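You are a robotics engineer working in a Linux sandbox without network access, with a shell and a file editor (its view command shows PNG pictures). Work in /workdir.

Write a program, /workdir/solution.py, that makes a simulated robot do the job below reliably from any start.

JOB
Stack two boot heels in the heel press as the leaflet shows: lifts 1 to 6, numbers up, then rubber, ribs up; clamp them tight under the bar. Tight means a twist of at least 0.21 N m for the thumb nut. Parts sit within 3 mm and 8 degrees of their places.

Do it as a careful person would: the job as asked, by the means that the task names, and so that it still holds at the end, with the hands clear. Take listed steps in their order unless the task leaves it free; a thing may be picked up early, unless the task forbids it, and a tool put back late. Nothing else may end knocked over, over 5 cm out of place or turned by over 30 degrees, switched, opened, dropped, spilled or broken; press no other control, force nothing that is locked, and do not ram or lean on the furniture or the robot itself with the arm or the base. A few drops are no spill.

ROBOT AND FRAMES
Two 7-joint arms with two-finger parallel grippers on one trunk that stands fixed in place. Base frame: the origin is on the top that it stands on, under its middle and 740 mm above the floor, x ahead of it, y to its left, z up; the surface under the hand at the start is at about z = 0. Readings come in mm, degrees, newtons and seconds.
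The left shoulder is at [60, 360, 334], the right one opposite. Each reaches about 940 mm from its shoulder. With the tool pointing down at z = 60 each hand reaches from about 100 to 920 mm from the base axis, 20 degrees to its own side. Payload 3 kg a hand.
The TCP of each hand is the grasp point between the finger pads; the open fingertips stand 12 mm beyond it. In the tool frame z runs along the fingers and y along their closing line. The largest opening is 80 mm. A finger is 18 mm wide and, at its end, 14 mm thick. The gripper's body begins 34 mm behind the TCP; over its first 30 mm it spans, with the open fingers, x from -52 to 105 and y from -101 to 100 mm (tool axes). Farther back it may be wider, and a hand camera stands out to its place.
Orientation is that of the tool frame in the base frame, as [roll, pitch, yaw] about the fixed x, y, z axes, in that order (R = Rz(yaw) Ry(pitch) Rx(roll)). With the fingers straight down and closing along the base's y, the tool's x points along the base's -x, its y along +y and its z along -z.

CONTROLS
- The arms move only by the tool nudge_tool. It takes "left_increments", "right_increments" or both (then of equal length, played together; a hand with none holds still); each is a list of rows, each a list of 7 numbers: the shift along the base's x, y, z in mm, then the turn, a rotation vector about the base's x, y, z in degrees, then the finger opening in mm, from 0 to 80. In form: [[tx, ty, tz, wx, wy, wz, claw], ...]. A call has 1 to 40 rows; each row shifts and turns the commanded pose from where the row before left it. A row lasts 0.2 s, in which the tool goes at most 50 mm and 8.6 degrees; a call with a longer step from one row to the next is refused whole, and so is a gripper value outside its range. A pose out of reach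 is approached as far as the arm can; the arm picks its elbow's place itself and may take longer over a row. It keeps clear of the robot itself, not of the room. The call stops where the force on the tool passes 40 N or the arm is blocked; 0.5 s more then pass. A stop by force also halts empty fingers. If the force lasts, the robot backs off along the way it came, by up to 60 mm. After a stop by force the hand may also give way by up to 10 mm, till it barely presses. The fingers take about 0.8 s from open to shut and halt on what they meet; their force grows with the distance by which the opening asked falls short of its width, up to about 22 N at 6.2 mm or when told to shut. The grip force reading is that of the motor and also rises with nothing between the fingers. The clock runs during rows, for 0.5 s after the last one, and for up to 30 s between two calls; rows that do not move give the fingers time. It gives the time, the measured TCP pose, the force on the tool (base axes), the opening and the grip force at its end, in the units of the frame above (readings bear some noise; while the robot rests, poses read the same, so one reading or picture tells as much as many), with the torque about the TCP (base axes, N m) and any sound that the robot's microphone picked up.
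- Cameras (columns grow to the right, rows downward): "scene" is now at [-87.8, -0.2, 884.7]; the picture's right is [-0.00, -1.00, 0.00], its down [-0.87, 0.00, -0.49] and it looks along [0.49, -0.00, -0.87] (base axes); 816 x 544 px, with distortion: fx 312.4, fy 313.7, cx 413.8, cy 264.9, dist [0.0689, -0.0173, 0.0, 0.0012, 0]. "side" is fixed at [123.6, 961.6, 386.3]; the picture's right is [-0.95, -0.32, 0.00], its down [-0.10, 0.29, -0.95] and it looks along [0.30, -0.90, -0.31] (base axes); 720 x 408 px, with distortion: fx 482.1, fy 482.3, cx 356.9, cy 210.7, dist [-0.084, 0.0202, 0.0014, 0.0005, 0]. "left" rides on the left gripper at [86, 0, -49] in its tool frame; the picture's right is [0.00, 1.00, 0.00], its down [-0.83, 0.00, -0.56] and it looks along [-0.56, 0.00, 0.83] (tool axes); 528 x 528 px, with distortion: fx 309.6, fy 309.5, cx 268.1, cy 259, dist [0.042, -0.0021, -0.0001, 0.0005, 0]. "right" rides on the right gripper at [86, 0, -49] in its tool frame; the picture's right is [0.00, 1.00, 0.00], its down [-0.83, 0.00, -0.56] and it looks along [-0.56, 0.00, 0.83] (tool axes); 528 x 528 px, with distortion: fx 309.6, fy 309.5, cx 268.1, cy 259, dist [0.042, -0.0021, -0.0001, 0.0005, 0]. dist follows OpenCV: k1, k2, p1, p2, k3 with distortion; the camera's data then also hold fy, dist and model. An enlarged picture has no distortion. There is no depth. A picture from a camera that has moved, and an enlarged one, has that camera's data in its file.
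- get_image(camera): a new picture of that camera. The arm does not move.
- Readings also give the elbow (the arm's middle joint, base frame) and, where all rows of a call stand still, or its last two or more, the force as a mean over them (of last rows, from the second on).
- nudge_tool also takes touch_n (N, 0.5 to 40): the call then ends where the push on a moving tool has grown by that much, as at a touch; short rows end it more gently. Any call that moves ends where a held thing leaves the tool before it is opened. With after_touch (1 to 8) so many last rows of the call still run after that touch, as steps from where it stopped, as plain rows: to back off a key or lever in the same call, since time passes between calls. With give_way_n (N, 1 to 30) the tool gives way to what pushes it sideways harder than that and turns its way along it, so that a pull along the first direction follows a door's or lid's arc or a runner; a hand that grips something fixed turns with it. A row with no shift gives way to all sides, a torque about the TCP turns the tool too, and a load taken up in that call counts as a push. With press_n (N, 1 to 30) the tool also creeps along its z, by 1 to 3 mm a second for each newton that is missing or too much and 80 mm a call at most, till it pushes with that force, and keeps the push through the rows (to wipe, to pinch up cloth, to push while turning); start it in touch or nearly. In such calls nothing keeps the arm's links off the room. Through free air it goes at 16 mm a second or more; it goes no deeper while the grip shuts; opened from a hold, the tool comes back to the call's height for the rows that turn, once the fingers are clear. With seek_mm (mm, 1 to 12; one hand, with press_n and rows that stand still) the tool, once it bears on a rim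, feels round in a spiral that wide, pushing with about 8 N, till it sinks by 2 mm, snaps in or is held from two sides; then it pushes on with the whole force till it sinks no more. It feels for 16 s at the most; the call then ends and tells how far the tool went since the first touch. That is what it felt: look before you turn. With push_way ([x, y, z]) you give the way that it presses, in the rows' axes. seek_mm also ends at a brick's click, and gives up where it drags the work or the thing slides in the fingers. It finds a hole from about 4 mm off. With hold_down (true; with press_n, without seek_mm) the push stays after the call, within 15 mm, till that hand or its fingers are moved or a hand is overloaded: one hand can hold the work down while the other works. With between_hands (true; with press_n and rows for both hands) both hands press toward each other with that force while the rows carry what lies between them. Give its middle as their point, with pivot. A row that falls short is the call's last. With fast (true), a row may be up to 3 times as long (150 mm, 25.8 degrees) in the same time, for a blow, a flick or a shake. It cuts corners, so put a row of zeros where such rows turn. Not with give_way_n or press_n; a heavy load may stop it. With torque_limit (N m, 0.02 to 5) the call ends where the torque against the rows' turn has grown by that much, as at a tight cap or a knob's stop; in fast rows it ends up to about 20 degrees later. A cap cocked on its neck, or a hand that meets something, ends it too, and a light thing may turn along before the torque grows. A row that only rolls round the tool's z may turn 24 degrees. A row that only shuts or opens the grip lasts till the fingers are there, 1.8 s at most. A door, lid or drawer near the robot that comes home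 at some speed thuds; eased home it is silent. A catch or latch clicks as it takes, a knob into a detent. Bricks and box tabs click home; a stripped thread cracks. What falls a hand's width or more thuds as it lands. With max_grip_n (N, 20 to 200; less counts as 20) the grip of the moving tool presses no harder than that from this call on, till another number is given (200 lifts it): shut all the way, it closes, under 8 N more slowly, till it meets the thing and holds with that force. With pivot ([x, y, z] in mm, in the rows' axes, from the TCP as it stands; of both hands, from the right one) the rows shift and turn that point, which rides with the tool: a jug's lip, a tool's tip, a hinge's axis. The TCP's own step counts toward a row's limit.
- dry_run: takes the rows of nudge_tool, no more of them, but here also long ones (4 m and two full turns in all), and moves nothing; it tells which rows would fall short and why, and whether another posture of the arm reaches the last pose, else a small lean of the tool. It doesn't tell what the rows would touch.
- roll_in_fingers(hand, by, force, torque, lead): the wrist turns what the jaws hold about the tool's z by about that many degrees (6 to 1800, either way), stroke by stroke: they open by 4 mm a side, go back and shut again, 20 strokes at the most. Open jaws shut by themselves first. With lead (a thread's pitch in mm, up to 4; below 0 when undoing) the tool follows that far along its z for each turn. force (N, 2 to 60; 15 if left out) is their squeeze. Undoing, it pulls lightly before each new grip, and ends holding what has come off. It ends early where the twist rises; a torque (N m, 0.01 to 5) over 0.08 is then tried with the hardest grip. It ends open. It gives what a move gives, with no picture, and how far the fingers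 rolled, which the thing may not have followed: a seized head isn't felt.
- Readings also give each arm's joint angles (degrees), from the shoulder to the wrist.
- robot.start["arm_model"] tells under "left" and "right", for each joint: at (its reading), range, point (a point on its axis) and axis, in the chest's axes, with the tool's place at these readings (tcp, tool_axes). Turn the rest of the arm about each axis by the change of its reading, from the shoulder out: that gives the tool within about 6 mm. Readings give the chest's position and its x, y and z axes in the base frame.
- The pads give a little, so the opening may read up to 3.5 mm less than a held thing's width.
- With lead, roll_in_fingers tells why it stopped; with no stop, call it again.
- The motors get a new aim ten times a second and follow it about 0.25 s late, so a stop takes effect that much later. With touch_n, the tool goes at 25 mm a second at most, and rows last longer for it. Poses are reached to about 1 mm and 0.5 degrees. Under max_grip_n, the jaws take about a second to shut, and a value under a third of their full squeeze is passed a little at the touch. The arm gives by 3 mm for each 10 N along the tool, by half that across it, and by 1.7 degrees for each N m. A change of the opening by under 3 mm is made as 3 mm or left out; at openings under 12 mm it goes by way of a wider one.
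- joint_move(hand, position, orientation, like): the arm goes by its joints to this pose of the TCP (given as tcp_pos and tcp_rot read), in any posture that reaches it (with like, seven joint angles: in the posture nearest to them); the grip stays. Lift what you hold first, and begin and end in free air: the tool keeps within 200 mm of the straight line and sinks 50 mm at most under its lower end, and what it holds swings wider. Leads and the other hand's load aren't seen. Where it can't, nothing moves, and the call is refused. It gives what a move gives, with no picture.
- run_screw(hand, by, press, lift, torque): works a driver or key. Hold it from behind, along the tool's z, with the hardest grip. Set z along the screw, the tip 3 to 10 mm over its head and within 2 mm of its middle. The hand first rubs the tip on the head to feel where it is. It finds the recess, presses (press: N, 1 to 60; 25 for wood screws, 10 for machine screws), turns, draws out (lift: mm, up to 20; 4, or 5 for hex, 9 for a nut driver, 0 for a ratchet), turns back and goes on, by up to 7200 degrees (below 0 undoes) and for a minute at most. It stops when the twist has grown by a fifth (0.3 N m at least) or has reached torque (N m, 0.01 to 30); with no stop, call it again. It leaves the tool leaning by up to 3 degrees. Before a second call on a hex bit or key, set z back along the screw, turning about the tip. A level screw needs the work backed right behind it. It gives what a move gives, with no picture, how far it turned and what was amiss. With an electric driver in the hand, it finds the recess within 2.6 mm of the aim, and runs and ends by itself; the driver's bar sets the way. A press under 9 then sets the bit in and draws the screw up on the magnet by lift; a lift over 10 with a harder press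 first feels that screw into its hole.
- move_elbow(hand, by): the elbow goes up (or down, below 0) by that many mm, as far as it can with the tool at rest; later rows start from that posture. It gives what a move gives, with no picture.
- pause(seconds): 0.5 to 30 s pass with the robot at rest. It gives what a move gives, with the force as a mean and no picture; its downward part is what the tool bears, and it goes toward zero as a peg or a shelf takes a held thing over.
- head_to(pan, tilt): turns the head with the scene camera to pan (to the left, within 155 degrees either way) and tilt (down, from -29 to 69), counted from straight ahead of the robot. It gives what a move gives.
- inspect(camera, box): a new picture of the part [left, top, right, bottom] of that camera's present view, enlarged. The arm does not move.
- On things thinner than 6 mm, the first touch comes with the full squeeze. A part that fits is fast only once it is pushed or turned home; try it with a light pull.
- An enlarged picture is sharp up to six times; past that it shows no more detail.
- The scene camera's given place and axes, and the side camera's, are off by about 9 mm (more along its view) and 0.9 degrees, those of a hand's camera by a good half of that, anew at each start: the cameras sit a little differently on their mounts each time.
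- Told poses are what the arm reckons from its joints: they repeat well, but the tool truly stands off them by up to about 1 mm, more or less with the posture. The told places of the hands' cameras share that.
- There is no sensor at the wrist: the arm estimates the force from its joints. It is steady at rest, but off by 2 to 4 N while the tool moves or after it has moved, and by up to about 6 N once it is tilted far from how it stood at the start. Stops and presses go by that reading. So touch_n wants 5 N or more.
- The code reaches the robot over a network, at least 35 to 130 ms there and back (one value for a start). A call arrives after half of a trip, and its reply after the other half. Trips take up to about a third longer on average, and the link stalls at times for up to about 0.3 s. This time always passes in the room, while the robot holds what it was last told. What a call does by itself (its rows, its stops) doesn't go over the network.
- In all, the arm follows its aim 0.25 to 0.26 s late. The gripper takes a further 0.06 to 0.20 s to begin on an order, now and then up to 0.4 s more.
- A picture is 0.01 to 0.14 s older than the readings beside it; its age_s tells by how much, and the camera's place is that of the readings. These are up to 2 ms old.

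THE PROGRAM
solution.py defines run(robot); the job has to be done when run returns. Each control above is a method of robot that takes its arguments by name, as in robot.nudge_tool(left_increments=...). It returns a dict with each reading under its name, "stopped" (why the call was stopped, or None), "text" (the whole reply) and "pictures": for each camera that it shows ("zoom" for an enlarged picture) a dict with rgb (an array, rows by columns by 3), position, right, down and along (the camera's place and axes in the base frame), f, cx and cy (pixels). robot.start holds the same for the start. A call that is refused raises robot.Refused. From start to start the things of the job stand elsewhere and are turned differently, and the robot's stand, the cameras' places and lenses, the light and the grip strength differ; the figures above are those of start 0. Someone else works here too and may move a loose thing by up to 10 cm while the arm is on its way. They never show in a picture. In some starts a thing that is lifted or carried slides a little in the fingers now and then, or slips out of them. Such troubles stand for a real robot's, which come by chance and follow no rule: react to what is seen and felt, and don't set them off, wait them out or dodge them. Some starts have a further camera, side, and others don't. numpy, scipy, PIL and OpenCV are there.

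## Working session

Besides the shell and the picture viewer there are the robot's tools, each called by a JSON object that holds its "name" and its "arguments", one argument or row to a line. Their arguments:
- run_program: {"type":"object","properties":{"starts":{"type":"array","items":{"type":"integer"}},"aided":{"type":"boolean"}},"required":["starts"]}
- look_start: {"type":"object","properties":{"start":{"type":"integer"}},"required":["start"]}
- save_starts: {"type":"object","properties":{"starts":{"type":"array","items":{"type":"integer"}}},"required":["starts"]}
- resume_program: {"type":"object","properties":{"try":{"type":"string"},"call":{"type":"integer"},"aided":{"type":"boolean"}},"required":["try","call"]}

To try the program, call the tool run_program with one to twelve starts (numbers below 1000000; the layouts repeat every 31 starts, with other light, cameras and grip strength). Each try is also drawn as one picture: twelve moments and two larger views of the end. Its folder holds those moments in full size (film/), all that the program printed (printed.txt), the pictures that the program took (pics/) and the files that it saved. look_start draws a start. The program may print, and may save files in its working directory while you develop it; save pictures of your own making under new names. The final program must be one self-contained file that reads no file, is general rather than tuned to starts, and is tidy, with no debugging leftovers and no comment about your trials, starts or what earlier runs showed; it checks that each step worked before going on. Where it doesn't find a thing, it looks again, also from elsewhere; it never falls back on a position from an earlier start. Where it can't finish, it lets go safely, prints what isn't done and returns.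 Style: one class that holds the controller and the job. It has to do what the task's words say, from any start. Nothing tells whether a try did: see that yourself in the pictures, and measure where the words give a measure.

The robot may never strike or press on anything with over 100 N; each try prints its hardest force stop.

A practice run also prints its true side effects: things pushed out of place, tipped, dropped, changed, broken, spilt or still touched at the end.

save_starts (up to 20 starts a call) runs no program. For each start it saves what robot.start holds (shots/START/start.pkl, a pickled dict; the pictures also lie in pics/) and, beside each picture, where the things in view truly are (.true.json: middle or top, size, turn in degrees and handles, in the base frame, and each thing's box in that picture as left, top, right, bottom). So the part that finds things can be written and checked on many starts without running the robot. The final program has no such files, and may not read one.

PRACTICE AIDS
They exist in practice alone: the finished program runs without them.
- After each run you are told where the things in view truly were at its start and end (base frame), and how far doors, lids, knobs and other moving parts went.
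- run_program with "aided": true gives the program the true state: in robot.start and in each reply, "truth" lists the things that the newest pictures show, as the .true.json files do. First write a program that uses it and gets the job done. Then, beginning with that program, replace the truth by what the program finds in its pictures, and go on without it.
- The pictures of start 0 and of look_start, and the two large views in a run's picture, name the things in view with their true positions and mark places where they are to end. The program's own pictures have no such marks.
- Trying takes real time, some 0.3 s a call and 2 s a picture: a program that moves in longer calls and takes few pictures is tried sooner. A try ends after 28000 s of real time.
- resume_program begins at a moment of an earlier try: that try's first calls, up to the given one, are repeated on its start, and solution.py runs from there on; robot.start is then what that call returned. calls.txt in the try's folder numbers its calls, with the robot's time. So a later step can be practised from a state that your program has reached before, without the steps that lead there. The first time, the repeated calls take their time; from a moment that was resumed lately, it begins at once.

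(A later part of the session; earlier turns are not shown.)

```bash
cd /workdir/dev; cat src/a_head.py
```

```text
"""Stacks two boot heels in the heel press and clamps them under the bar.

Lengths are in mm and angles in degrees; a pose is a 4 x 4 matrix. A thing's frame lies in the
middle of its underside, with y toward the round end of a heel.
"""
from functools import cache
from itertools import islice, product
from types import SimpleNamespace as Record

import cv2
import numpy as np
from numpy.linalg import inv, norm
from scipy.optimize import least_squares
from scipy.sparse.csgraph import dijkstra
from scipy.spatial.distance import cdist
from scipy.spatial.transform import Rotation

UP = np.array([0.0, 0.0, 1.0])


# ---------------------------------------------------------------------------- geometry

def pose(shift=(0, 0, 0), turn=(0, 0, 0)):
    """The pose, or array of poses, with this shift and rotation vector."""
    shift, turn = np.broadcast_arrays(np.array(shift, float), np.array(turn, float))
    turns = Rotation.from_rotvec(np.array(turn).reshape(-1, 3), degrees=True)
    result = np.tile(np.eye(4), shift.shape[:-1] + (1, 1))
    result[..., :3, :3] = turns.as_matrix().reshape(shift.shape + (3,))
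    result[..., :3, 3] = shift
    return result


def turn_of(frame):
    return Rotation.from_matrix(frame[..., :3, :3]).as_rotvec(degrees=True)


def tilt_of(frame):
    return np.degrees(np.arccos(np.clip(frame[2, 2], -1, 1)))


def raised(frame, height):
    return pose(height * UP) @ frame


def carry(frame, points):
    """Points given in a frame, as seen from outside it."""
    return points @ np.swapaxes(frame[..., :3, :3], -1, -2) + frame[..., None, :3, 3]


def grid(*ranges):
    """All combinations of values; each range is (half span, step), or 0 for none."""
    values = [np.arange(-r[0], r[0] + r[1] / 2, r[1]) if r else [0.0] for r in ranges]
    return np.stack(np.meshgrid(*values), -1).reshape(-1, len(ranges))


def box(centre, half, rounding=0.0, frame=np.eye(4)):
    """A box whose upright edges are rounded."""
    return Record(frame=frame @ pose(centre), half=np.array(half, float), rounding=rounding)


def gaps(boxes, centres, radii):
    """The least distance from spheres (centres: ... x n x 3) to the boxes."""
    least = np.full(centres.shape[:-2], np.inf)
    for solid in boxes:
        beyond = abs(carry(inv(solid.frame), centres)) - solid.half
        aside = norm(np.maximum(beyond[..., :2] + solid.rounding, 0), axis=-1) - solid.rounding
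        distance = np.hypot(np.maximum(aside, 0), np.maximum(beyond[..., 2], 0)) - radii
        least = np.minimum(least, distance.min(-1))
    return least


def trace(corners, spacing, closed=True):
    """Evenly spaced points along a polygon, each with its direction (n x 2 x 3)."""
    corners = np.array([*corners, corners[0]] if closed else corners, float)
    sides = np.diff(corners, axis=0)
    ends = np.cumsum(norm(sides, axis=1))
    count = round(ends[-1] / spacing)
    along = (np.arange(count) + 0.5) * ends[-1] / count
    side = np.searchsorted(ends, along)
    directions = sides[side] / norm(sides[side], axis=1, keepdims=True)
    return np.stack([corners[side + 1] - directions * (ends[side] - along)[:, None], directions], 1)


def circle(x, y, z, radius):
    angles = np.radians(np.arange(0, 360, 5))
    return [(x + radius * np.cos(a), y + radius * np.sin(a), z) for a in angles]


def rectangle(length, width, z=0):
    return [(x * length / 2, y * width / 2, z) for x, y in ((1, -1), (1, 1), (-1, 1), (-1, -1))]


def heel_outline(width, length):
    angles = np.radians(np.arange(0, 181, 3))
    arc = [(width / 2 * np.cos(a), length * (0.515 * np.sin(a) - 0.015), 0) for a in angles]
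    return np.array([(0.48 * width, -length / 2, 0), *arc, (-0.48 * width, -length / 2, 0)])


# ---------------------------------------------------------------------------- the things

PLATE_TOP, PIN_TOP, STUD_TOP = 14.0, 61.0, 89.0
HEEL_X, FLAT_EDGE_Y, PIN_X, PIN_INSET = 42.0, -26.0, 12.0, 13.0
STUD_X, STUD_Y = 98.0, -6.0
LEAFLET_SLOPE = 59.0
HEEL = ["lift 1", "lift 2", "lift 3", "lift 4", "lift 5", "lift 6", "rubber"]
NO_EDGES = np.zeros((0, 2, 3))


def shape(size, rim=NO_EDGES, holes=(), lines=NO_EDGES, colour=None):
    """A thing's size and edges: its lower rim, the holes in its top and its printed lines."""
    holes = [trace(circle(x, y, size[2], radius), radius / 2) for x, y, radius in holes]
    return Record(size=np.array(size, float), rim=rim, holes=np.concatenate([NO_EDGES, *holes]),
                  lines=lines, colour=colour)


def heel_shape(level):
    width, length, rubber = 58 - 2.6 * level, 62 - 3.0 * level, HEEL[level] == "rubber"
    holes = [(side * PIN_X, PIN_INSET - length / 2, 2.6) for side in (-1, 1)]
    return shape((width, length, 6 if rubber else 7), trace(heel_outline(width, length), 2), holes,
                 colour="black" if rubber else ("brown", "tan")[level % 2])


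def press_shape():
    """The plate, and both sides of its white outlines, each with the white on its left."""
    lines = []
    for side in (-1, 1):
        middle = (side * HEEL_X, FLAT_EDGE_Y + 31, PLATE_TOP)
        lines.append(trace(heel_outline(59.8, 63.8) + middle, 4))
        lines.append(trace(heel_outline(56.2, 60.2)[::-1] + middle, 4))
    return shape((232, 96, PLATE_TOP), trace(rectangle(231.7, 95.7, 2), 3), lines=np.concatenate(lines))


def leaflet_shape():
    """The frames round the leaflet's pictures, on a page that leans back."""
    rules = [((x, 7, 0), (x, 266, 0)) for x in np.linspace(-201.3, 201.3, 5)]
    rules += [((-201, y, 0), (201, y, 0)) for y in np.linspace(7.2, 266.3, 4)]
    lines = np.concatenate([trace(rule, 18, closed=False) for rule in rules])
    return shape((420, 297, 0), lines=lines @ pose(turn=(LEAFLET_SLOPE, 0, 0))[:3, :3].T)


SHAPES = {kind: heel_shape(level) for level, kind in enumerate(HEEL)} | {
    "bar": shape((228, 34, 12), trace(rectangle(228, 34), 3), [(-STUD_X, 0, 5), (STUD_X, 0, 5)]),
    "nut": shape((30, 30, 14), trace(circle(0, 0, 4, 14.6), 1.5), [(0, 0, 4.3)], colour="yellow"),
    "press": press_shape(),
    "leaflet": leaflet_shape(),
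}
TONES = {"brown": (-1.0, 0.35, 0.27), "tan": (-0.3, 0.25, 0.41), "black": (-1.43, 0.0, 0.0),
         "yellow": (-0.45, 0.27, 1.12)}
RIM, CREASE, HOLE, LINE = range(4)


def edges(kind, eye):
    """The edges of a thing that show from a point in its frame, and the sort of each."""
    model = SHAPES[kind]
    top = model.rim.copy()
    top[:, 0, 2] = model.size[2]
    facing = (np.cross(top[:, 1], UP) * (eye - top[:, 0])).sum(1) > 0
    groups = [np.where(facing[:, None, None], model.rim, top), top[facing], model.holes, model.lines]
    return np.concatenate(groups), np.repeat([RIM, CREASE, HOLE, LINE], [len(g) for g in groups])


def body(kind, frame):
    """The box round a loose thing."""
    half = SHAPES[kind].size / 2
    return box(half * UP, half, 2, frame)


# ---------------------------------------------------------------------------- the arms

HANDS = ("left", "right")
OTHER = {"left": "right", "right": "left"}
MIRROR = {"left": np.diag([1.0, -1, 1, 1]), "right": np.eye(4)}
SHOULDER = (60, -360, 334)
LINKS = [pose((a, 0, 0), (twist, 0, 0)) @ pose((0, 0, d)) for a, twist, d in (
    (0, 0, 0), (0, -90, 0), (0, 90, 316), (82.5, 90, 0), (-82.5, -90, 384), (0, 90, 0), (88, 90, 0))]
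TOOL_LENGTH = 207
JOINT_SIGN = np.array([1, 1, 1, -1, 1, -1, 1])
JOINT_ZERO = np.array([0, 0, 0, 0, 0, 180, 180])
JOINT_LOW = np.array([-164, -99, -164, 6, -164, -33, -209]) + 4
JOINT_HIGH = np.array([164, 99, 164, 174, 164, 179, 119]) - 4
ARM_BASES = [box((60, y, 70), (95, 95, 70), 95) for y in (-355, 355)]
PARKED = np.array([(turn, -12, -60 - turn, 130, 0, 62, -20.0) for turn in (-80, -35, 10, -125)])


def beads(link, first, last, radius, count=1):
    return [(link, *centre, radius) for centre in np.linspace(first, last, count)]


ARM_SPHERES = np.array(
    beads(0, (0, 0, -290), (0, 0, -290), 76) + beads(0, (0, 0, -190), (0, 0, -40), 58, 5)
    + beads(1, (0, 0, -70), (0, 0, 70), 60, 4) + beads(1, (0, -70, 0), (0, -200, 0), 58, 4)
    + beads(2, (0, 0, -90), (50, 0, -30), 58, 2)
    + beads(3, (0, 0, -55), (0, 0, 55), 58, 3) + beads(3, (-60, 50, 0), (-82, 170, 0), 58, 4)
    + beads(4, (0, 65, -160), (0, 90, -60), 36, 4) + beads(4, (0, 0, 0), (0, 80, 0), 50, 3)
    + beads(5, (88, -35, 0), (88, 35, 0), 46, 3) + beads(5, (44, 0, 0), (44, 0, 0), 46))
HAND_SPHERES = np.array(
    beads(7, (0, 0, -130), (0, 0, -130), 46) + beads(7, (-58, 0, -125), (-58, 0, -125), 30)
    + beads(7, (0, -74, -78), (0, 74, -78), 31, 7)
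    + [bead for x in (-1, 1) for bead in beads(7, (9 * x, -86, -60), (9 * x, 86, -60), 17, 11)
       + beads(7, (10 * x, -91, -44), (10 * x, 91, -44), 11, 16)]
    + beads(7, (96, 0, -65), (96, 0, -65), 18) + beads(7, (35, 0, -85), (66, 0, -74), 12, 2))
WRIST_SPHERES = HAND_SPHERES[:, 4] > 17
FINGER_SPHERES = np.array([(7, x, 7.5, z, 7.5) for x in (-2, 2) for z in (4.5, -4)]
                          + [(7, 0, 11, -12, 10), (7, 0, 15, -22, 12), (7, 0, 15, -30, 12)])


def gripper_spheres(opening):
    finger = FINGER_SPHERES + (0, 0, opening / 2, 0, 0)
    return np.r_[HAND_SPHERES, finger, finger * (1, 1, -1, 1, 1)]


def link_step(index, angles):
    """A link's frame, seen from the link before it, at these angles about its own z."""
    return LINKS[index] @ pose(turn=np.multiply.outer(angles, UP))


def link_frames(joints):
    """The right arm's seven link frames and its tool frame; the left arm is its mirror image."""
    frames = [pose(SHOULDER)]
    for index, angles in enumerate((joints * JOINT_SIGN + JOINT_ZERO).T):
        frames.append(frames[-1] @ link_step(index, angles))
    return np.stack(frames[1:] + [frames[-1] @ pose(TOOL_LENGTH * UP)], -3)


def tool_at(hand, joints):
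    return MIRROR[hand] @ link_frames(joints)[..., 7, :, :] @ MIRROR[hand]


def arm_spheres(hand, joints, spheres):
    """Where spheres that ride on the links stand at these joint angles."""
    frames = link_frames(joints)[..., spheres[:, 0].astype(int), :3, :]
    centres = np.einsum("...nij,nj->...ni", frames[..., :3], spheres[:, 1:4]) + frames[..., 3]
    return centres @ MIRROR[hand][:3, :3]


def solve_joints(hand, tool):
    """Postures some degrees apart that put the tool at a pose, found by sweeping the last joint."""
    flange = inv(pose(SHOULDER)) @ MIRROR[hand] @ tool @ MIRROR[hand] @ pose(-TOOL_LENGTH * UP)
    seventh, branch = grid((180, 0.75), (1, 2)).T
    wrist = flange @ inv(link_step(6, seventh))
    shoulder = inv(wrist)[:, :3, 3]
    bends = np.arange(-180.0, -27)
    forearm = inv(LINKS[2] @ link_step(3, bends) @ LINKS[4])[:, :3, 3]
    fourth, across, along = (np.interp(norm(shoulder, axis=1), norm(forearm, axis=1), values, 0, 0)
                             for values in (bends, forearm[:, 0], forearm[:, 2]))
    cosine = along / np.hypot(*shoulder[:, :2].T)
    sixth = np.degrees(np.arctan2(*shoulder[:, :2].T) + branch * np.arccos(np.clip(cosine, -1, 1)))
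    x, y, _ = carry(link_step(5, sixth), shoulder[:, None])[:, 0].T * across
    fifth = np.degrees(np.arctan2(-y, x))
    upper = wrist @ inv(link_step(3, fourth) @ link_step(4, fifth) @ link_step(5, sixth))
    angles = np.c_[Rotation.from_matrix(upper[:, :3, :3]).as_euler("ZYZ", degrees=True),
                   fourth, fifth, sixth, seventh][abs(cosine) < 1]
    angles = np.r_[angles, angles * (1, -1, 1, 1, 1, 1, 1) + (180, 0, 180, 0, 0, 0, 0)]
    joints = ((angles - JOINT_ZERO) * JOINT_SIGN - JOINT_LOW) % 360 + JOINT_LOW
    joints = joints[(joints < JOINT_HIGH).all(1)]
    return joints[np.unique(joints[:, ::2] // 14, axis=0, return_index=True)[1]]


# ---------------------------------------------------------------------------- pictures

def project(shot, points):
    """Pixels of points in a picture, and the mm that a pixel spans at each."""
    seen = carry(inv(shot.eye), points)
    depth = np.maximum(seen[..., 2:], 1)
    return seen[..., :2] / depth * shot.focal + shot.centre, depth[..., 0] / shot.focal


def project_edges(shot, frame, lines):
    """Pixels of edge points, the edges' normals there (to their right), and mm per pixel."""
    pixels, scale = project(shot, carry(frame, lines[:, 0]))
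    along = project(shot, carry(frame, lines[:, 0] + 0.5 * lines[:, 1]))[0] - pixels
    along /= norm(along, axis=-1, keepdims=True) + 1e-9
    return pixels, along[..., ::-1] * (-1, 1), scale


def sample(image, pixels):
    """The image's values at a table of pixels."""
    return cv2.remap(image, pixels.astype(np.float32), None, cv2.INTER_LINEAR,
                     borderMode=cv2.BORDER_REPLICATE)


def slopes(image, blur):
    smooth = cv2.GaussianBlur(image, None, blur)
    return [cv2.Sobel(smooth, -1, *order, scale=1 / 8) for order in ((1, 0), (0, 1))]


def visible(shot, points, blockers=()):
    """Which points lie in the picture with neither an arm nor a box in front of them."""
    pixels, _ = project(shot, points)
    shown = ((pixels > 4) & (pixels < np.array(shot.image.shape[1::-1]) - 5)).all(1)
    eye = shot.eye[:3, 3]
    rays = points - eye
    centres, radii = shot.spheres[:, :3] - eye, shot.spheres[:, 3]
    share = np.clip(rays @ centres.T / (rays ** 2).sum(1, keepdims=True), 0, 1)
    shown &= (norm(share[..., None] * rays[:, None] - centres, axis=2) > radii).all(1)
    for solid in blockers:
        start = carry(inv(solid.frame), eye[None])
        walls = np.array([-1, 1])[:, None, None] * (solid.half + 1.5)
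        crossings = (walls - start) / (rays @ solid.frame[:3, :3] + 1e-9)
        enter, leave = crossings.min(0).max(1), crossings.max(0).min(1)
        shown &= (enter > leave) | (enter > 1) | (leave < 0)
    return shown


def search(shot, kind, candidates, step):
    """The candidate pose at which a thing's edges run best along those of the picture."""
    middle = candidates[len(candidates) // 2]
    lines, sorts = edges(kind, carry(inv(middle), shot.eye[None, :3, 3]))
    lines = lines[(sorts != RIM) | (lines[:, 0, 2] == SHAPES[kind].size[2])]
    lines = lines[::1 + len(lines) // 130]
    blur = max(1.0, 0.4 * step / project(shot, middle[None, :3, 3])[1][0])
    dx, dy = slopes(np.log(shot.image + 20), blur)
    strength = (dx ** 2 + dy ** 2).sum(2) + (0.04 / blur) ** 2
    field = np.dstack([(dx ** 2 - dy ** 2).sum(2), (2 * dx * dy).sum(2)]) / strength[..., None]
    field[[0, -1]] = field[:, [0, -1]] = 0
    scores = []
    for some in np.array_split(candidates, 1 + len(candidates) // 2000):
        pixels, normals, _ = project_edges(shot, some, lines)
        found, (nx, ny) = sample(field, pixels), np.moveaxis(normals, -1, 0)
        scores.append((found[..., 0] * (nx ** 2 - ny ** 2) + found[..., 1] * 2 * nx * ny).mean(1))
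    return candidates[np.concatenate(scores).argmax()]


def edges_near(shot, frame, lines, sorts, reach):
    """For each of a thing's edge points: the picture's edges across it (offsets in mm and
    strengths), how fast a shift or turn of the thing moves it that way, and a pixel's size."""
    pixels, normals, scale = project_edges(shot, frame, lines)
    steps = np.linspace(-reach, reach, 61)
    spots = pixels[:, None] + (steps / scale[:, None])[..., None] * normals[:, None]
    dx, dy = (sample(slope, spots) for slope in shot.slopes)
    across = dx * normals[:, None, :1] + dy * normals[:, None, 1:]
    rise = (across ** 2).sum(2)
    before, here, after = rise[:, :-2], rise[:, 1:-1], rise[:, 2:]
    peak = (here > before) & (here >= after)
    peak &= (sorts != LINE)[:, None] | (across[:, 1:-1].sum(2) < 0)
    parallel = (rise / ((dx ** 2 + dy ** 2).sum(2) + 1e-9))[:, 1:-1] ** 3
    faint = (0.012 * (sample(shot.image, spots).mean((1, 2)) + 60)) ** 2
    strength = peak * parallel * here / (here + faint[:, None] + 0.1 * here.max(1, keepdims=True))
    bend = np.minimum(before - 2 * here + after, -1e-9)
    offsets = steps[1:-1] + peak * (before - after) / (2 * bend) * (steps[1] - steps[0])
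    nudged = frame @ pose(0.05 * np.eye(6)[:, :3], 0.05 * np.eye(6)[:, 3:])
    moved = project(shot, carry(nudged, lines[:, 0]))[0] - pixels
    return offsets, strength, ((moved * normals).sum(2) * scale / 0.05).T, scale[:, None]


def fit(shot, kind, guess, spread, blockers=(), reach=3.0):
    """Fits a thing's edges to a picture, from a guess that may be off by spread along and about
    its axes. Gives its pose, the share of its outline in sight, and how much of that and of
    its holes the picture bears out."""
    firmness, change = (np.array(spread) + 1e-6) ** -2, np.zeros(6)
    for width in (reach, reach / 2, 0.8, 0.5):
        frame = guess @ pose(change[:3], change[3:])
        lines, sorts = edges(kind, carry(inv(frame), shot.eye[None, :3, 3]))
        shown = visible(shot, carry(frame, lines[:, 0]), blockers)
        outline = (sorts == RIM) | (sorts == LINE)
        if not shown[outline].any():
            return Record(kind=kind, frame=guess, seen=0.0, match=0.0, holes=0.0)
        offsets, strength, rates, scale = edges_near(shot, frame, lines[shown], sorts[shown],
                                                     2 * width + 1)
        step = np.zeros(6)
        for tolerance in np.maximum(np.geomspace(width, width / 2, 6)[:, None, None], 0.7 * scale):
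            belief = strength * np.exp(-0.5 * ((offsets - rates @ step[:, None]) / tolerance) ** 2)
            total = belief.sum(1) + 1e-9
            weighted = rates.T * total / (total + 0.15) / (0.5 + tolerance[:, 0]) ** 2
            step = np.linalg.solve(weighted @ rates + np.diag(firmness),
                                   weighted @ ((belief * offsets).sum(1) / total) - firmness * change)
        change += step
    matched = ((abs(offsets - rates @ step[:, None]) < 0.35 + 0.7 * scale) & (strength > 0.25)).any(1)
    holes = matched[sorts[shown] == HOLE]
    return Record(kind=kind, frame=guess @ pose(change[:3], change[3:]), seen=shown[outline].mean(),
                  match=matched[outline[shown]].mean(), holes=holes.sum() / max(1, len(holes)))


def merit(found):
    return found.match + found.holes / 2


def around(frame, x=0, y=0, z=0, roll=0, pitch=0, yaw=0):
    """Poses round a frame; each range along or about its axes is (half span, step)."""
    offsets = grid(x, y, z, roll, pitch, yaw)
    return frame @ pose(offsets[:, :3], offsets[:, 3:])


def coloured_spots(shot, centre, span, blockers):
    """Middles of the patches on the table that are clearly redder or darker than it is."""
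    side = np.arange(-span, span + 1, 2.0)
    points = np.dstack([*np.meshgrid(side + centre[0], side + centre[1]), np.full([len(side)] * 2, 8)])
    pixels = project(shot, points)[0]
    inside = ((pixels > 0) & (pixels < shot.image.shape[1::-1])).all(2)
    if not inside.any():
        return []
    tones = np.log(sample(cv2.GaussianBlur(shot.image, None, 1.5), pixels) + 5)
    lit = inside & (tones.mean(2) >= np.median(tones.mean(2)[inside]))
    tones -= np.median(tones[lit], 0)
    patches = inside & ((tones[..., 0] - tones[..., 2] > 0.25) | (tones.max(2) < -0.8))
    patches = cv2.morphologyEx(patches.astype(np.uint8), cv2.MORPH_CLOSE, np.ones((4, 4)))
    depth = cv2.GaussianBlur(cv2.distanceTransform(patches, cv2.DIST_L2, 5) * 2, None, 1.5)
    peaks = points[(depth == cv2.dilate(depth, np.ones((21, 21)))) & (depth > 9) & (depth < 36)]
    return peaks[visible(shot, peaks, blockers)] * (1, 1, 0)


def colour_of(shot, centre, radius):
    """The name of a round patch's tone: its lightness, redness and yellowness against the table."""
    rings = np.array([circle(*centre, radius * share) for share in (0.6, 0.8, 1)]
                     + [circle(*centre, distance) for distance in (38, 44, 50)])
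    tones = np.log(sample(shot.image, project(shot, rings)[0]) + 5).reshape(2, -1, 3)
    lit = tones[1][tones[1].mean(1) >= np.median(tones[1].mean(1))]
    red, green, blue = np.median(tones[0], 0) - np.median(lit, 0)
    misses = {name: norm(np.subtract((green, red - green, green - blue), tone) * (0.4, 2, 1))
              for name, tone in TONES.items()}
    return min(misses, key=misses.get) if min(misses.values()) < 0.45 else "other"
```

```bash
cd /workdir/dev; sed -n 1,380p src/b_job.py
```

```text
# ---------------------------------------------------------------------------- the job

CRUISE = 135.0                      # height of the TCP between places
ROOM = 7.0                          # by how much open fingers are wider than a part
LYING = (3, 3, 0, 0, 0, 4)          # how far off a guess may be, for a thing flat on the table
POINT_DOWN = pose(turn=(0, 180, 0))
NEEDED = dict.fromkeys(HEEL, 2) | {"bar": 1, "nut": 2}
SYMMETRY = dict.fromkeys(HEEL, (0,)) | {"bar": (0, 180), "nut": range(0, 360, 20)}


def stance(yaw, lean, place=(0, 0, 0)):
    """A tool pose, pointing down, turned by yaw and leaning so that its camera rises."""
    return pose(place, yaw * UP) @ pose(turn=(0, lean, 0)) @ POINT_DOWN


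def grip(kind, yaw, lean, cost, offset=0):
    """A way to hold a thing, with the fingertips just off the table."""
    height = 13.3 + 12 * (np.cos(np.radians(lean)) - 1) + 9 * abs(np.sin(np.radians(lean)))
    x, y, _ = carry(pose((-offset, 0, 0)) @ pose(turn=-yaw * UP), SHAPES[kind].rim[:, 0]).T
    near, far = y[abs(x) < 10].min(), y[abs(x) < 10].max()
    tool = pose(turn=yaw * UP) @ stance(0, lean, (offset, (near + far) / 2, height))
    return Record(tool=tool, width=far - near, cost=cost + abs(lean - 20) / 8 * (kind != "nut"),
                  carries=abs(offset) < 30)


def grips(kind):
    """Ways to hold a thing, the handiest first. Those that don't carry it can slide it."""
    if kind == "nut":
        ways = [grip(kind, 0, lean, lean / 5) for lean in (0, 15, 30)]
    elif kind == "bar":
        ways = [grip(kind, 0, lean, abs(offset + 4) ** 0.5 / 2, offset)
                for lean, offset in product((10, 20, 30, 42), (-16, -4, 10, 22, 80, 103))]
    else:
        yaws = {90: 0, 0: 2, 180: 2, -90: 2}
        ways = [grip(kind, yaw, lean, yaws[yaw]) for yaw, lean in product(yaws, (-20, -10, 0, 10, 20, 30, 40, 50))]
    return sorted(ways, key=lambda way: way.cost)


def seats():
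    """Each part's place in the press, in the leaflet's order, and the height of what it goes onto."""
    height, sides = PLATE_TOP, (1, -1)
    for kind in HEEL:
        size = SHAPES[kind].size
        for side in sides:
            place = (side * HEEL_X, FLAT_EDGE_Y + size[1] / 2, height)
            yield Record(kind=kind, side=side, frame=pose(place), entry=PIN_TOP)
        height += size[2]
    yield Record(kind="bar", side=0, frame=pose((0, STUD_Y, height)), entry=STUD_TOP)
    for side in sides:
        place = (side * STUD_X, STUD_Y, height + SHAPES["bar"].size[2])
        yield Record(kind="nut", side=side, frame=pose(place), entry=STUD_TOP)


GRIPS = {kind: grips(kind) for kind in NEEDED}


class HeelPressJob:
    """Drives both arms and does the job. A step that fails raises RuntimeError."""

    def __init__(self, robot):
        self.robot = robot
        self.now = dict(robot.start)
        self.lenses = {}
        for camera in (*HANDS, "scene"):
            picture = robot.start["pictures"][camera]
            lens = self.lenses[camera] = self.lens_of(picture)
            lens.size, lens.mount = np.array(picture["rgb"].shape[1::-1]), np.eye(4)
            lens.eye = inv(self.carrier(camera)) @ lens.eye
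        self.opening, self.slant = dict.fromkeys(HANDS, 80.0), dict.fromkeys(HANDS, UP)
        self.aim = {hand: self.tool(hand) for hand in HANDS}
        self.press = self.leaflet = self.held = None
        self.loose, self.placed, self.shunned = [], [], []
        self.random = np.random.default_rng(0)

    # ------------------------------------------------------------------------ readings

    def call(self, control, **arguments):
        """Uses a control, keeps its readings, and checks that a held thing is still there."""
        try:
            reply = getattr(self.robot, control)(**arguments)
        except self.robot.Refused as refusal:
            raise RuntimeError(f"{control} was refused: {refusal}") from None
        self.now.update(reply)
        if self.held and self.width(self.held.hand) < self.held.width - 12:
            lost, self.held = self.held, None
            raise RuntimeError(f"the {lost.kind} slipped out of the fingers")
        return reply

    def tool(self, hand):
        turn = Rotation.from_euler("xyz", self.now[f"{hand}_tcp_rot"], degrees=True)
        return pose(self.now[f"{hand}_tcp_pos"], turn.as_rotvec(degrees=True))

    def joints(self, hand):
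        return np.array(self.now[f"{hand}_joint angles"], float)

    def width(self, hand):
        return self.now[f"{hand}_gripper_width"]

    def spheres_now(self, hand):
        """The whole arm as spheres (x, y, z, radius)."""
        spheres = np.r_[ARM_SPHERES, gripper_spheres(self.width(hand))]
        return np.c_[arm_spheres(hand, self.joints(hand), spheres), spheres[:, 4]]

    # ------------------------------------------------------------------------ the room

    def things(self, apart_from=None):
        """Boxes round the loose parts and those in the press."""
        return ([body(thing.kind, thing.frame) for thing in self.loose if thing is not apart_from]
                + [body(seat.kind, self.press @ seat.frame) for seat in self.placed])

    def fixtures(self):
        """Boxes round the press, the leaflet and all that stands behind the work."""
        boxes = [box((900, 0, 135), (450, 1200, 135))]
        if self.leaflet is not None:
            page, foot = self.leaflet @ pose(turn=(LEAFLET_SLOPE, 0, 0)), self.leaflet[:3, 3]
            boxes = [box((0, 148, -15), (214, 152, 19), 0, page),
                     box((0, 90, 20), (214, 70, 25), 0, self.leaflet),
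                     box((foot[0] + 260, 0, 500), (100, 1500, 500)),
                     box((foot[0] + 170, self.press[1, 3] - 950, 135), (200, 500, 135))]
        if self.press is not None:
            posts = [(side * STUD_X, STUD_Y, STUD_TOP, 4) for side in (-1, 1)]
            posts += [(side * HEEL_X + pin * PIN_X, FLAT_EDGE_Y + PIN_INSET, PIN_TOP, 2)
                      for side, pin in product((-1, 1), repeat=2)]
            boxes += [box((x, y, top / 2), (radius, radius, top / 2 + 1), radius, self.press)
                      for x, y, top, radius in posts] + [body("press", self.press)]
        return boxes + ARM_BASES

    def arm_gap(self, hand, joints, others):
        """How clear the arm is of itself, the mast, the room and the other arm: a row for each of
        its postures, a column for each of the other arm's."""
        spheres = np.r_[ARM_SPHERES, HAND_SPHERES[WRIST_SPHERES]]
        centres, links, radii = arm_spheres(hand, joints, spheres), spheres[:, 0], spheres[:, 4]
        near, far = np.nonzero((links[:, None] <= 1) & (links >= 4) | (links[:, None] <= 3) & (links == 7))
        own = norm(centres[:, near] - centres[:, far], axis=2) - radii[near] - radii[far]
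        mast = np.hypot(centres[..., 0] + 10, centres[..., 1]) - radii - 45
        upper = (links >= 2) & (links < 7)
        room = gaps(self.fixtures() + [box((0, 0, 0), (2000, 2000, 20))], centres[:, upper], radii[upper])
        apart = [(cdist(centres.reshape(-1, 3), other) - radii).min(1).reshape(-1, len(radii)) - radii
                 for other in arm_spheres(OTHER[hand], others, spheres)]
        return np.minimum(np.min([own.min(1), mast.min(1), room - 10], 0), np.min(apart, 2) - 8).T

    @staticmethod
    def hand_gap(tools, opening, boxes, load=None):
        """How clear the gripper, with its load, is of the boxes at these tool poses."""
        spheres = gripper_spheres(opening)[:, 1:]
        if load:
            half = SHAPES[load.kind].size / 2
            filling = grid(*[(span - 8, (span - 8) / np.ceil(span / 20)) for span in half[:2]], 0)
            centres = carry(load.hold, filling + half * UP)
            spheres = np.r_[spheres, np.c_[centres, np.full(len(centres), 11)]]
        return gaps(boxes, carry(tools, spheres[:, :3]), spheres[:, 3])

    # ------------------------------------------------------------------------ planning

    def strain(self, hand, joints):
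        """How awkward each posture is, with the other arm parked in each of its ways."""
        slack = np.minimum(joints - JOINT_LOW, JOINT_HIGH - joints)
        awkward = ((joints[:, 2] / 55) ** 2 + (joints[:, 4] / 70) ** 2
                   + np.maximum(0, 14 - slack).sum(1) / 6 + np.maximum(0, 45 - joints[:, 3]) / 8)
        gap, easiest = np.zeros((len(joints), len(PARKED))), awkward.argsort()[:40]
        gap[easiest] = self.arm_gap(hand, joints[easiest], PARKED)
        return np.where(gap > 6, awkward[:, None] + np.maximum(0, 35 - gap) / 6, np.inf)

    def posture(self, hand, high, low=None):
        """The easiest posture at a tool pose from which the arm also gets down to a lower one,
        and its cost, for each way of parking the other arm; None if there is none."""
        joints = solve_joints(hand, high)
        below = joints if low is None else solve_joints(hand, low)
        if not (len(joints) and len(below)):
            return None
        changes = cdist(joints, below)
        costs = np.maximum(self.strain(hand, joints), self.strain(hand, below)[changes.argmin(1)])
        costs += np.maximum(0, changes.min(1, keepdims=True) - 35) / 5
        costs += [0.3 * (not self.parked(OTHER[hand], parking)) for parking in range(len(PARKED))]
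        if costs.min() < 20:
            return Record(joints=joints[costs.argmin(0)], costs=costs.min(0))

    def descents(self, hand, low, opening, boxes, highest=None):
        """The way down to a tool pose, as a list of one or none: along the tool, or else plumb
        and ending at most so much above it."""
        slant = low[:3, 2] / low[2, 2] if highest is None else UP
        heights = np.arange(0, CRUISE - low[2, 3], 3.0)
        tools = pose(np.outer(heights, slant)) @ low
        clear = self.hand_gap(tools, opening, boxes)
        last = np.flatnonzero(clear < (1 if highest is None else 2.5)).max(initial=-1) + 1
        if 3 * last > (highest or 0) or any(hand == other and np.allclose(low, tool, atol=0.2)
                                            for other, tool in self.shunned):
            return []
        way = self.posture(hand, tools[-1], tools[last])
        if way:
            way.low, way.stop, way.slant = low, heights[last], slant
            way.costs += max(0, 6 - clear[last:].min()) / 3 + way.stop / 8
        return [way] if way else []

    def access(self, thing, frame, highest=None):
        """A function that tells a hand's ways to hold a thing at a pose with its grip of some rank."""
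        boxes = [solid for solid in self.fixtures() + self.things(apart_from=thing)
                 if carry(solid.frame, solid.half[None] * UP)[0, 2] > frame[2, 3] + 3]

        @cache
        def ways(hand, rank):
            grip = GRIPS[thing.kind][rank]
            return [way for turn in SYMMETRY[thing.kind] for way in self.descents(
                hand, frame @ pose(turn=turn * UP) @ grip.tool, grip.width + ROOM, boxes, highest)]
        return ways

    @staticmethod
    def transfer(kind, source, target, sliding=False):
        """The best hand, grip and postures to take a thing from one pose to another."""
        best = Record(cost=np.inf)
        for (rank, grip), hand in product(enumerate(GRIPS[kind]), HANDS):
            if grip.cost < best.cost and (sliding or grip.carries):
                for pick in source(hand, rank):
                    for put in target(hand, rank):
                        costs = grip.cost + pick.costs + put.costs
                        if costs.min() < best.cost and (not sliding or tilt_of(inv(pick.low) @ put.low) < 1):
                            best = Record(hand=hand, grip=grip, pick=pick, put=put, cost=costs.min(),
                                          parking=costs.argmin(), sliding=sliding)
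        return best

    def free_places(self, thing):
        """Poses on the table that a thing could be brought to: the bar by sliding, others by air."""
        boxes, middle = self.fixtures() + self.things(apart_from=thing), self.press[1, 3]
        if thing.kind == "bar":
            places = around(thing.frame, (180, 60), (40, 20))
            sweeps = np.linspace(thing.frame, places, 12, axis=1)
            clear = gaps(boxes, carry(sweeps, grid((100, 20), 0, 0)), 20).min(1)
            handy = thing.frame[:3, 3] + (60, -200, 0)
        else:
            places = pose(grid((120, 30), (270, 30), 0) + (290, middle, 0), -90 * UP)
            clear = gaps(boxes, places[:, None, :3, 3], 55)
            handy = (360, middle - 260, 0)
        places = sorted(places[clear > 0], key=lambda place: norm(place[:3, 3] - handy))
        while places:
            yield (first := places[0])
            places = [place for place in places if norm(place - first) > 70]

    def plan(self, thing, seat):
        """The transfer of a thing to its seat or, where two are much easier than one, to a free place."""
        goal = self.press @ seat.frame
        source = self.access(thing, thing.frame)
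        target = self.access(thing, goal, max(0.0, seat.entry - 12 - goal[2, 3]))
        best = self.transfer(thing.kind, source, target)
        best.place, least = None, best.cost - 7
        for place in islice(self.free_places(thing), 5):
            if least < 3:
                break
            halfway = self.access(thing, place)
            first = self.transfer(thing.kind, source, halfway, sliding=thing.kind == "bar")
            if (cost := first.cost + self.transfer(thing.kind, halfway, target).cost) < least:
                first.place = place
                best, least = first, cost - 2
        if best.cost == np.inf:
            raise RuntimeError(f"neither hand can bring the {thing.kind} to the press")
        return best

    def clearance(self, hand, joints):
        boxes = self.fixtures() + self.things() + [box((0, 0, 0), (2000, 2000, 40))]
        load = self.held if self.held and self.held.hand == hand else None
        return np.minimum(self.arm_gap(hand, joints, self.joints(OTHER[hand])[None])[:, 0],
                          self.hand_gap(tool_at(hand, joints), self.opening[hand], boxes, load))

    def leg_is_clear(self, hand, start, end, margin):
        joints = np.linspace(start, end, 3 + int(abs(end - start).max() / 4))
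        tips = tool_at(hand, joints)[:, :3, 3]
        return (norm(tips - np.linspace(tips[0], tips[-1], len(tips)), axis=1).max() < 150
                and tips[:, 2].min() > tips[[0, -1], 2].min() - 30
                and self.clearance(hand, joints).min() > margin)

    def route(self, hand, goal, direct):
        """Postures that lead to the goal by clear legs: the shortest way through scattered ones."""
        ends = np.array([self.joints(hand), goal])
        margin = min(20, self.clearance(hand, ends).min() - 3)
        if direct and self.leg_is_clear(hand, *ends, margin):
            return [goal]
        line = np.linspace(*ends, 400)
        upright = np.c_[line[:, 0] + 0.8 * line[:, 2], np.tile((-5, 0, 125, 0, 60), (400, 1)), line[:, 6]]
        between = line + self.random.random((400, 1)) * (upright - line)
        between = np.clip(between + self.random.normal(0, 10, (400, 7)), JOINT_LOW, JOINT_HIGH)
        between = between[self.clearance(hand, between) > margin + 10]
        nodes = np.r_[ends, self.random.permutation(between)[:60]]
        lengths, checked = norm(nodes[:, None] - nodes, axis=2) + 25, set()
        lengths[0, 1] = lengths[1, 0] = 0
        for _ in range(400):
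            toward_goal = dijkstra(lengths, indices=1, return_predecessors=True)[1]
            if toward_goal[0] < 0:
                break
            path = [0]
            while path[-1] != 1:
                path.append(toward_goal[path[-1]])
            for leg in zip(path, path[1:]):
                if leg not in checked and not self.leg_is_clear(hand, *nodes[list(leg)], margin):
                    lengths[leg] = lengths[leg[::-1]] = 0
                    break
                checked.add(leg)
            else:
                return nodes[path[1:]]
        raise RuntimeError(f"no clear way for the {hand} arm")

    # ------------------------------------------------------------------------ moving

    def nudge(self, hand, rows, **options):
        rows = [[*map(float, row), float(self.opening[hand])] for row in rows]
        return self.call("nudge_tool", **{f"{hand}_increments": rows}, **options)

    def move(self, hand, goal, step=25.0, touch=None):
        """Moves the tool in a straight line, or till a touch of that force. Tells whether it arrived."""
        start = self.aim[hand]
        change = np.r_[goal[:3, 3] - start[:3, 3], turn_of(goal @ inv(start))]
        count = int(np.clip(np.ceil(max(norm(change[:3]) / step, norm(change[3:]) / 5)), 1, 38))
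        rows = [change / count] * count + [np.zeros(6)] * 2
        stopped = self.nudge(hand, rows, **({"touch_n": touch} if touch else {}))["stopped"]
        arrived = not stopped and norm(self.tool(hand)[:3, 3] - goal[:3, 3]) < 4
        self.aim[hand] = goal if arrived else self.tool(hand)
        if not (arrived or touch):
            raise RuntimeError(f"the {hand} hand did not get there ({stopped or 'out of reach'})")
        return arrived

    def set_fingers(self, hand, opening):
        self.opening[hand] = min(opening, 80)
        self.nudge(hand, np.zeros((3, 6)))

    def rise(self, hand, height=CRUISE):
        """Takes the hand back up the way that it came down."""
        tool = self.aim[hand]
        if tool[2, 3] < height - 8:
            self.move(hand, pose((height - tool[2, 3]) * self.slant[hand]) @ tool, step=15)
        self.slant[hand] = UP

    def travel(self, hand, goal):
        """Takes an arm to a posture by its joints."""
        self.rise(hand)
        for attempt in range(4):
            try:
                for joints in self.route(hand, goal, direct=attempt == 0):
                    tool = tool_at(hand, joints)
                    angles = Rotation.from_matrix(tool[:3, :3]).as_euler("xyz", degrees=True)
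                    stopped = self.call("joint_move", hand=hand, position=tool[:3, 3].tolist(),
                                        orientation=angles.tolist(), like=joints.tolist())["stopped"]
                    self.aim[hand] = self.tool(hand) if stopped else tool
                    if stopped:
                        raise RuntimeError(f"the {hand} arm was stopped: {stopped}")
                return
            except RuntimeError as trouble:
                if attempt == 3 or "refused" not in str(trouble):
                    raise

    def parked(self, hand, parking=slice(None)):
        return (abs(PARKED[parking] - self.joints(hand)).max(-1) < 18).any()

    def park(self, hand):
        if not self.parked(hand):
            self.travel(hand, PARKED[0])

    def reach(self, hand, way, parking):
        """Takes an arm to a planned posture, once the other arm is parked as the plan has it."""
        if not self.parked(OTHER[hand], parking):
            self.park(hand)
            self.travel(OTHER[hand], PARKED[parking])
        self.travel(hand, way.joints[parking])

    # ------------------------------------------------------------------------ looking

    @staticmethod
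    def lens_of(picture):
        axes = Rotation.from_matrix(np.c_[picture["right"], picture["down"], picture["along"]])
        return Record(eye=pose(picture["position"], axes.as_rotvec(degrees=True)), focal=picture["f"],
                      centre=np.array([picture["cx"], picture["cy"]]))

    def carrier(self, camera):
        return self.tool(camera) if camera in HANDS else np.eye(4)

    def look(self, camera, centre=None, radius=None):
        """A new picture: the whole view, or the part of it round a point."""
        lens = self.lenses[camera]
        middle, half = lens.size / 2, lens.size / 2
        if centre is not None:
            pixel, scale = project(lens, carry(inv(self.carrier(camera)), centre[None]))
```

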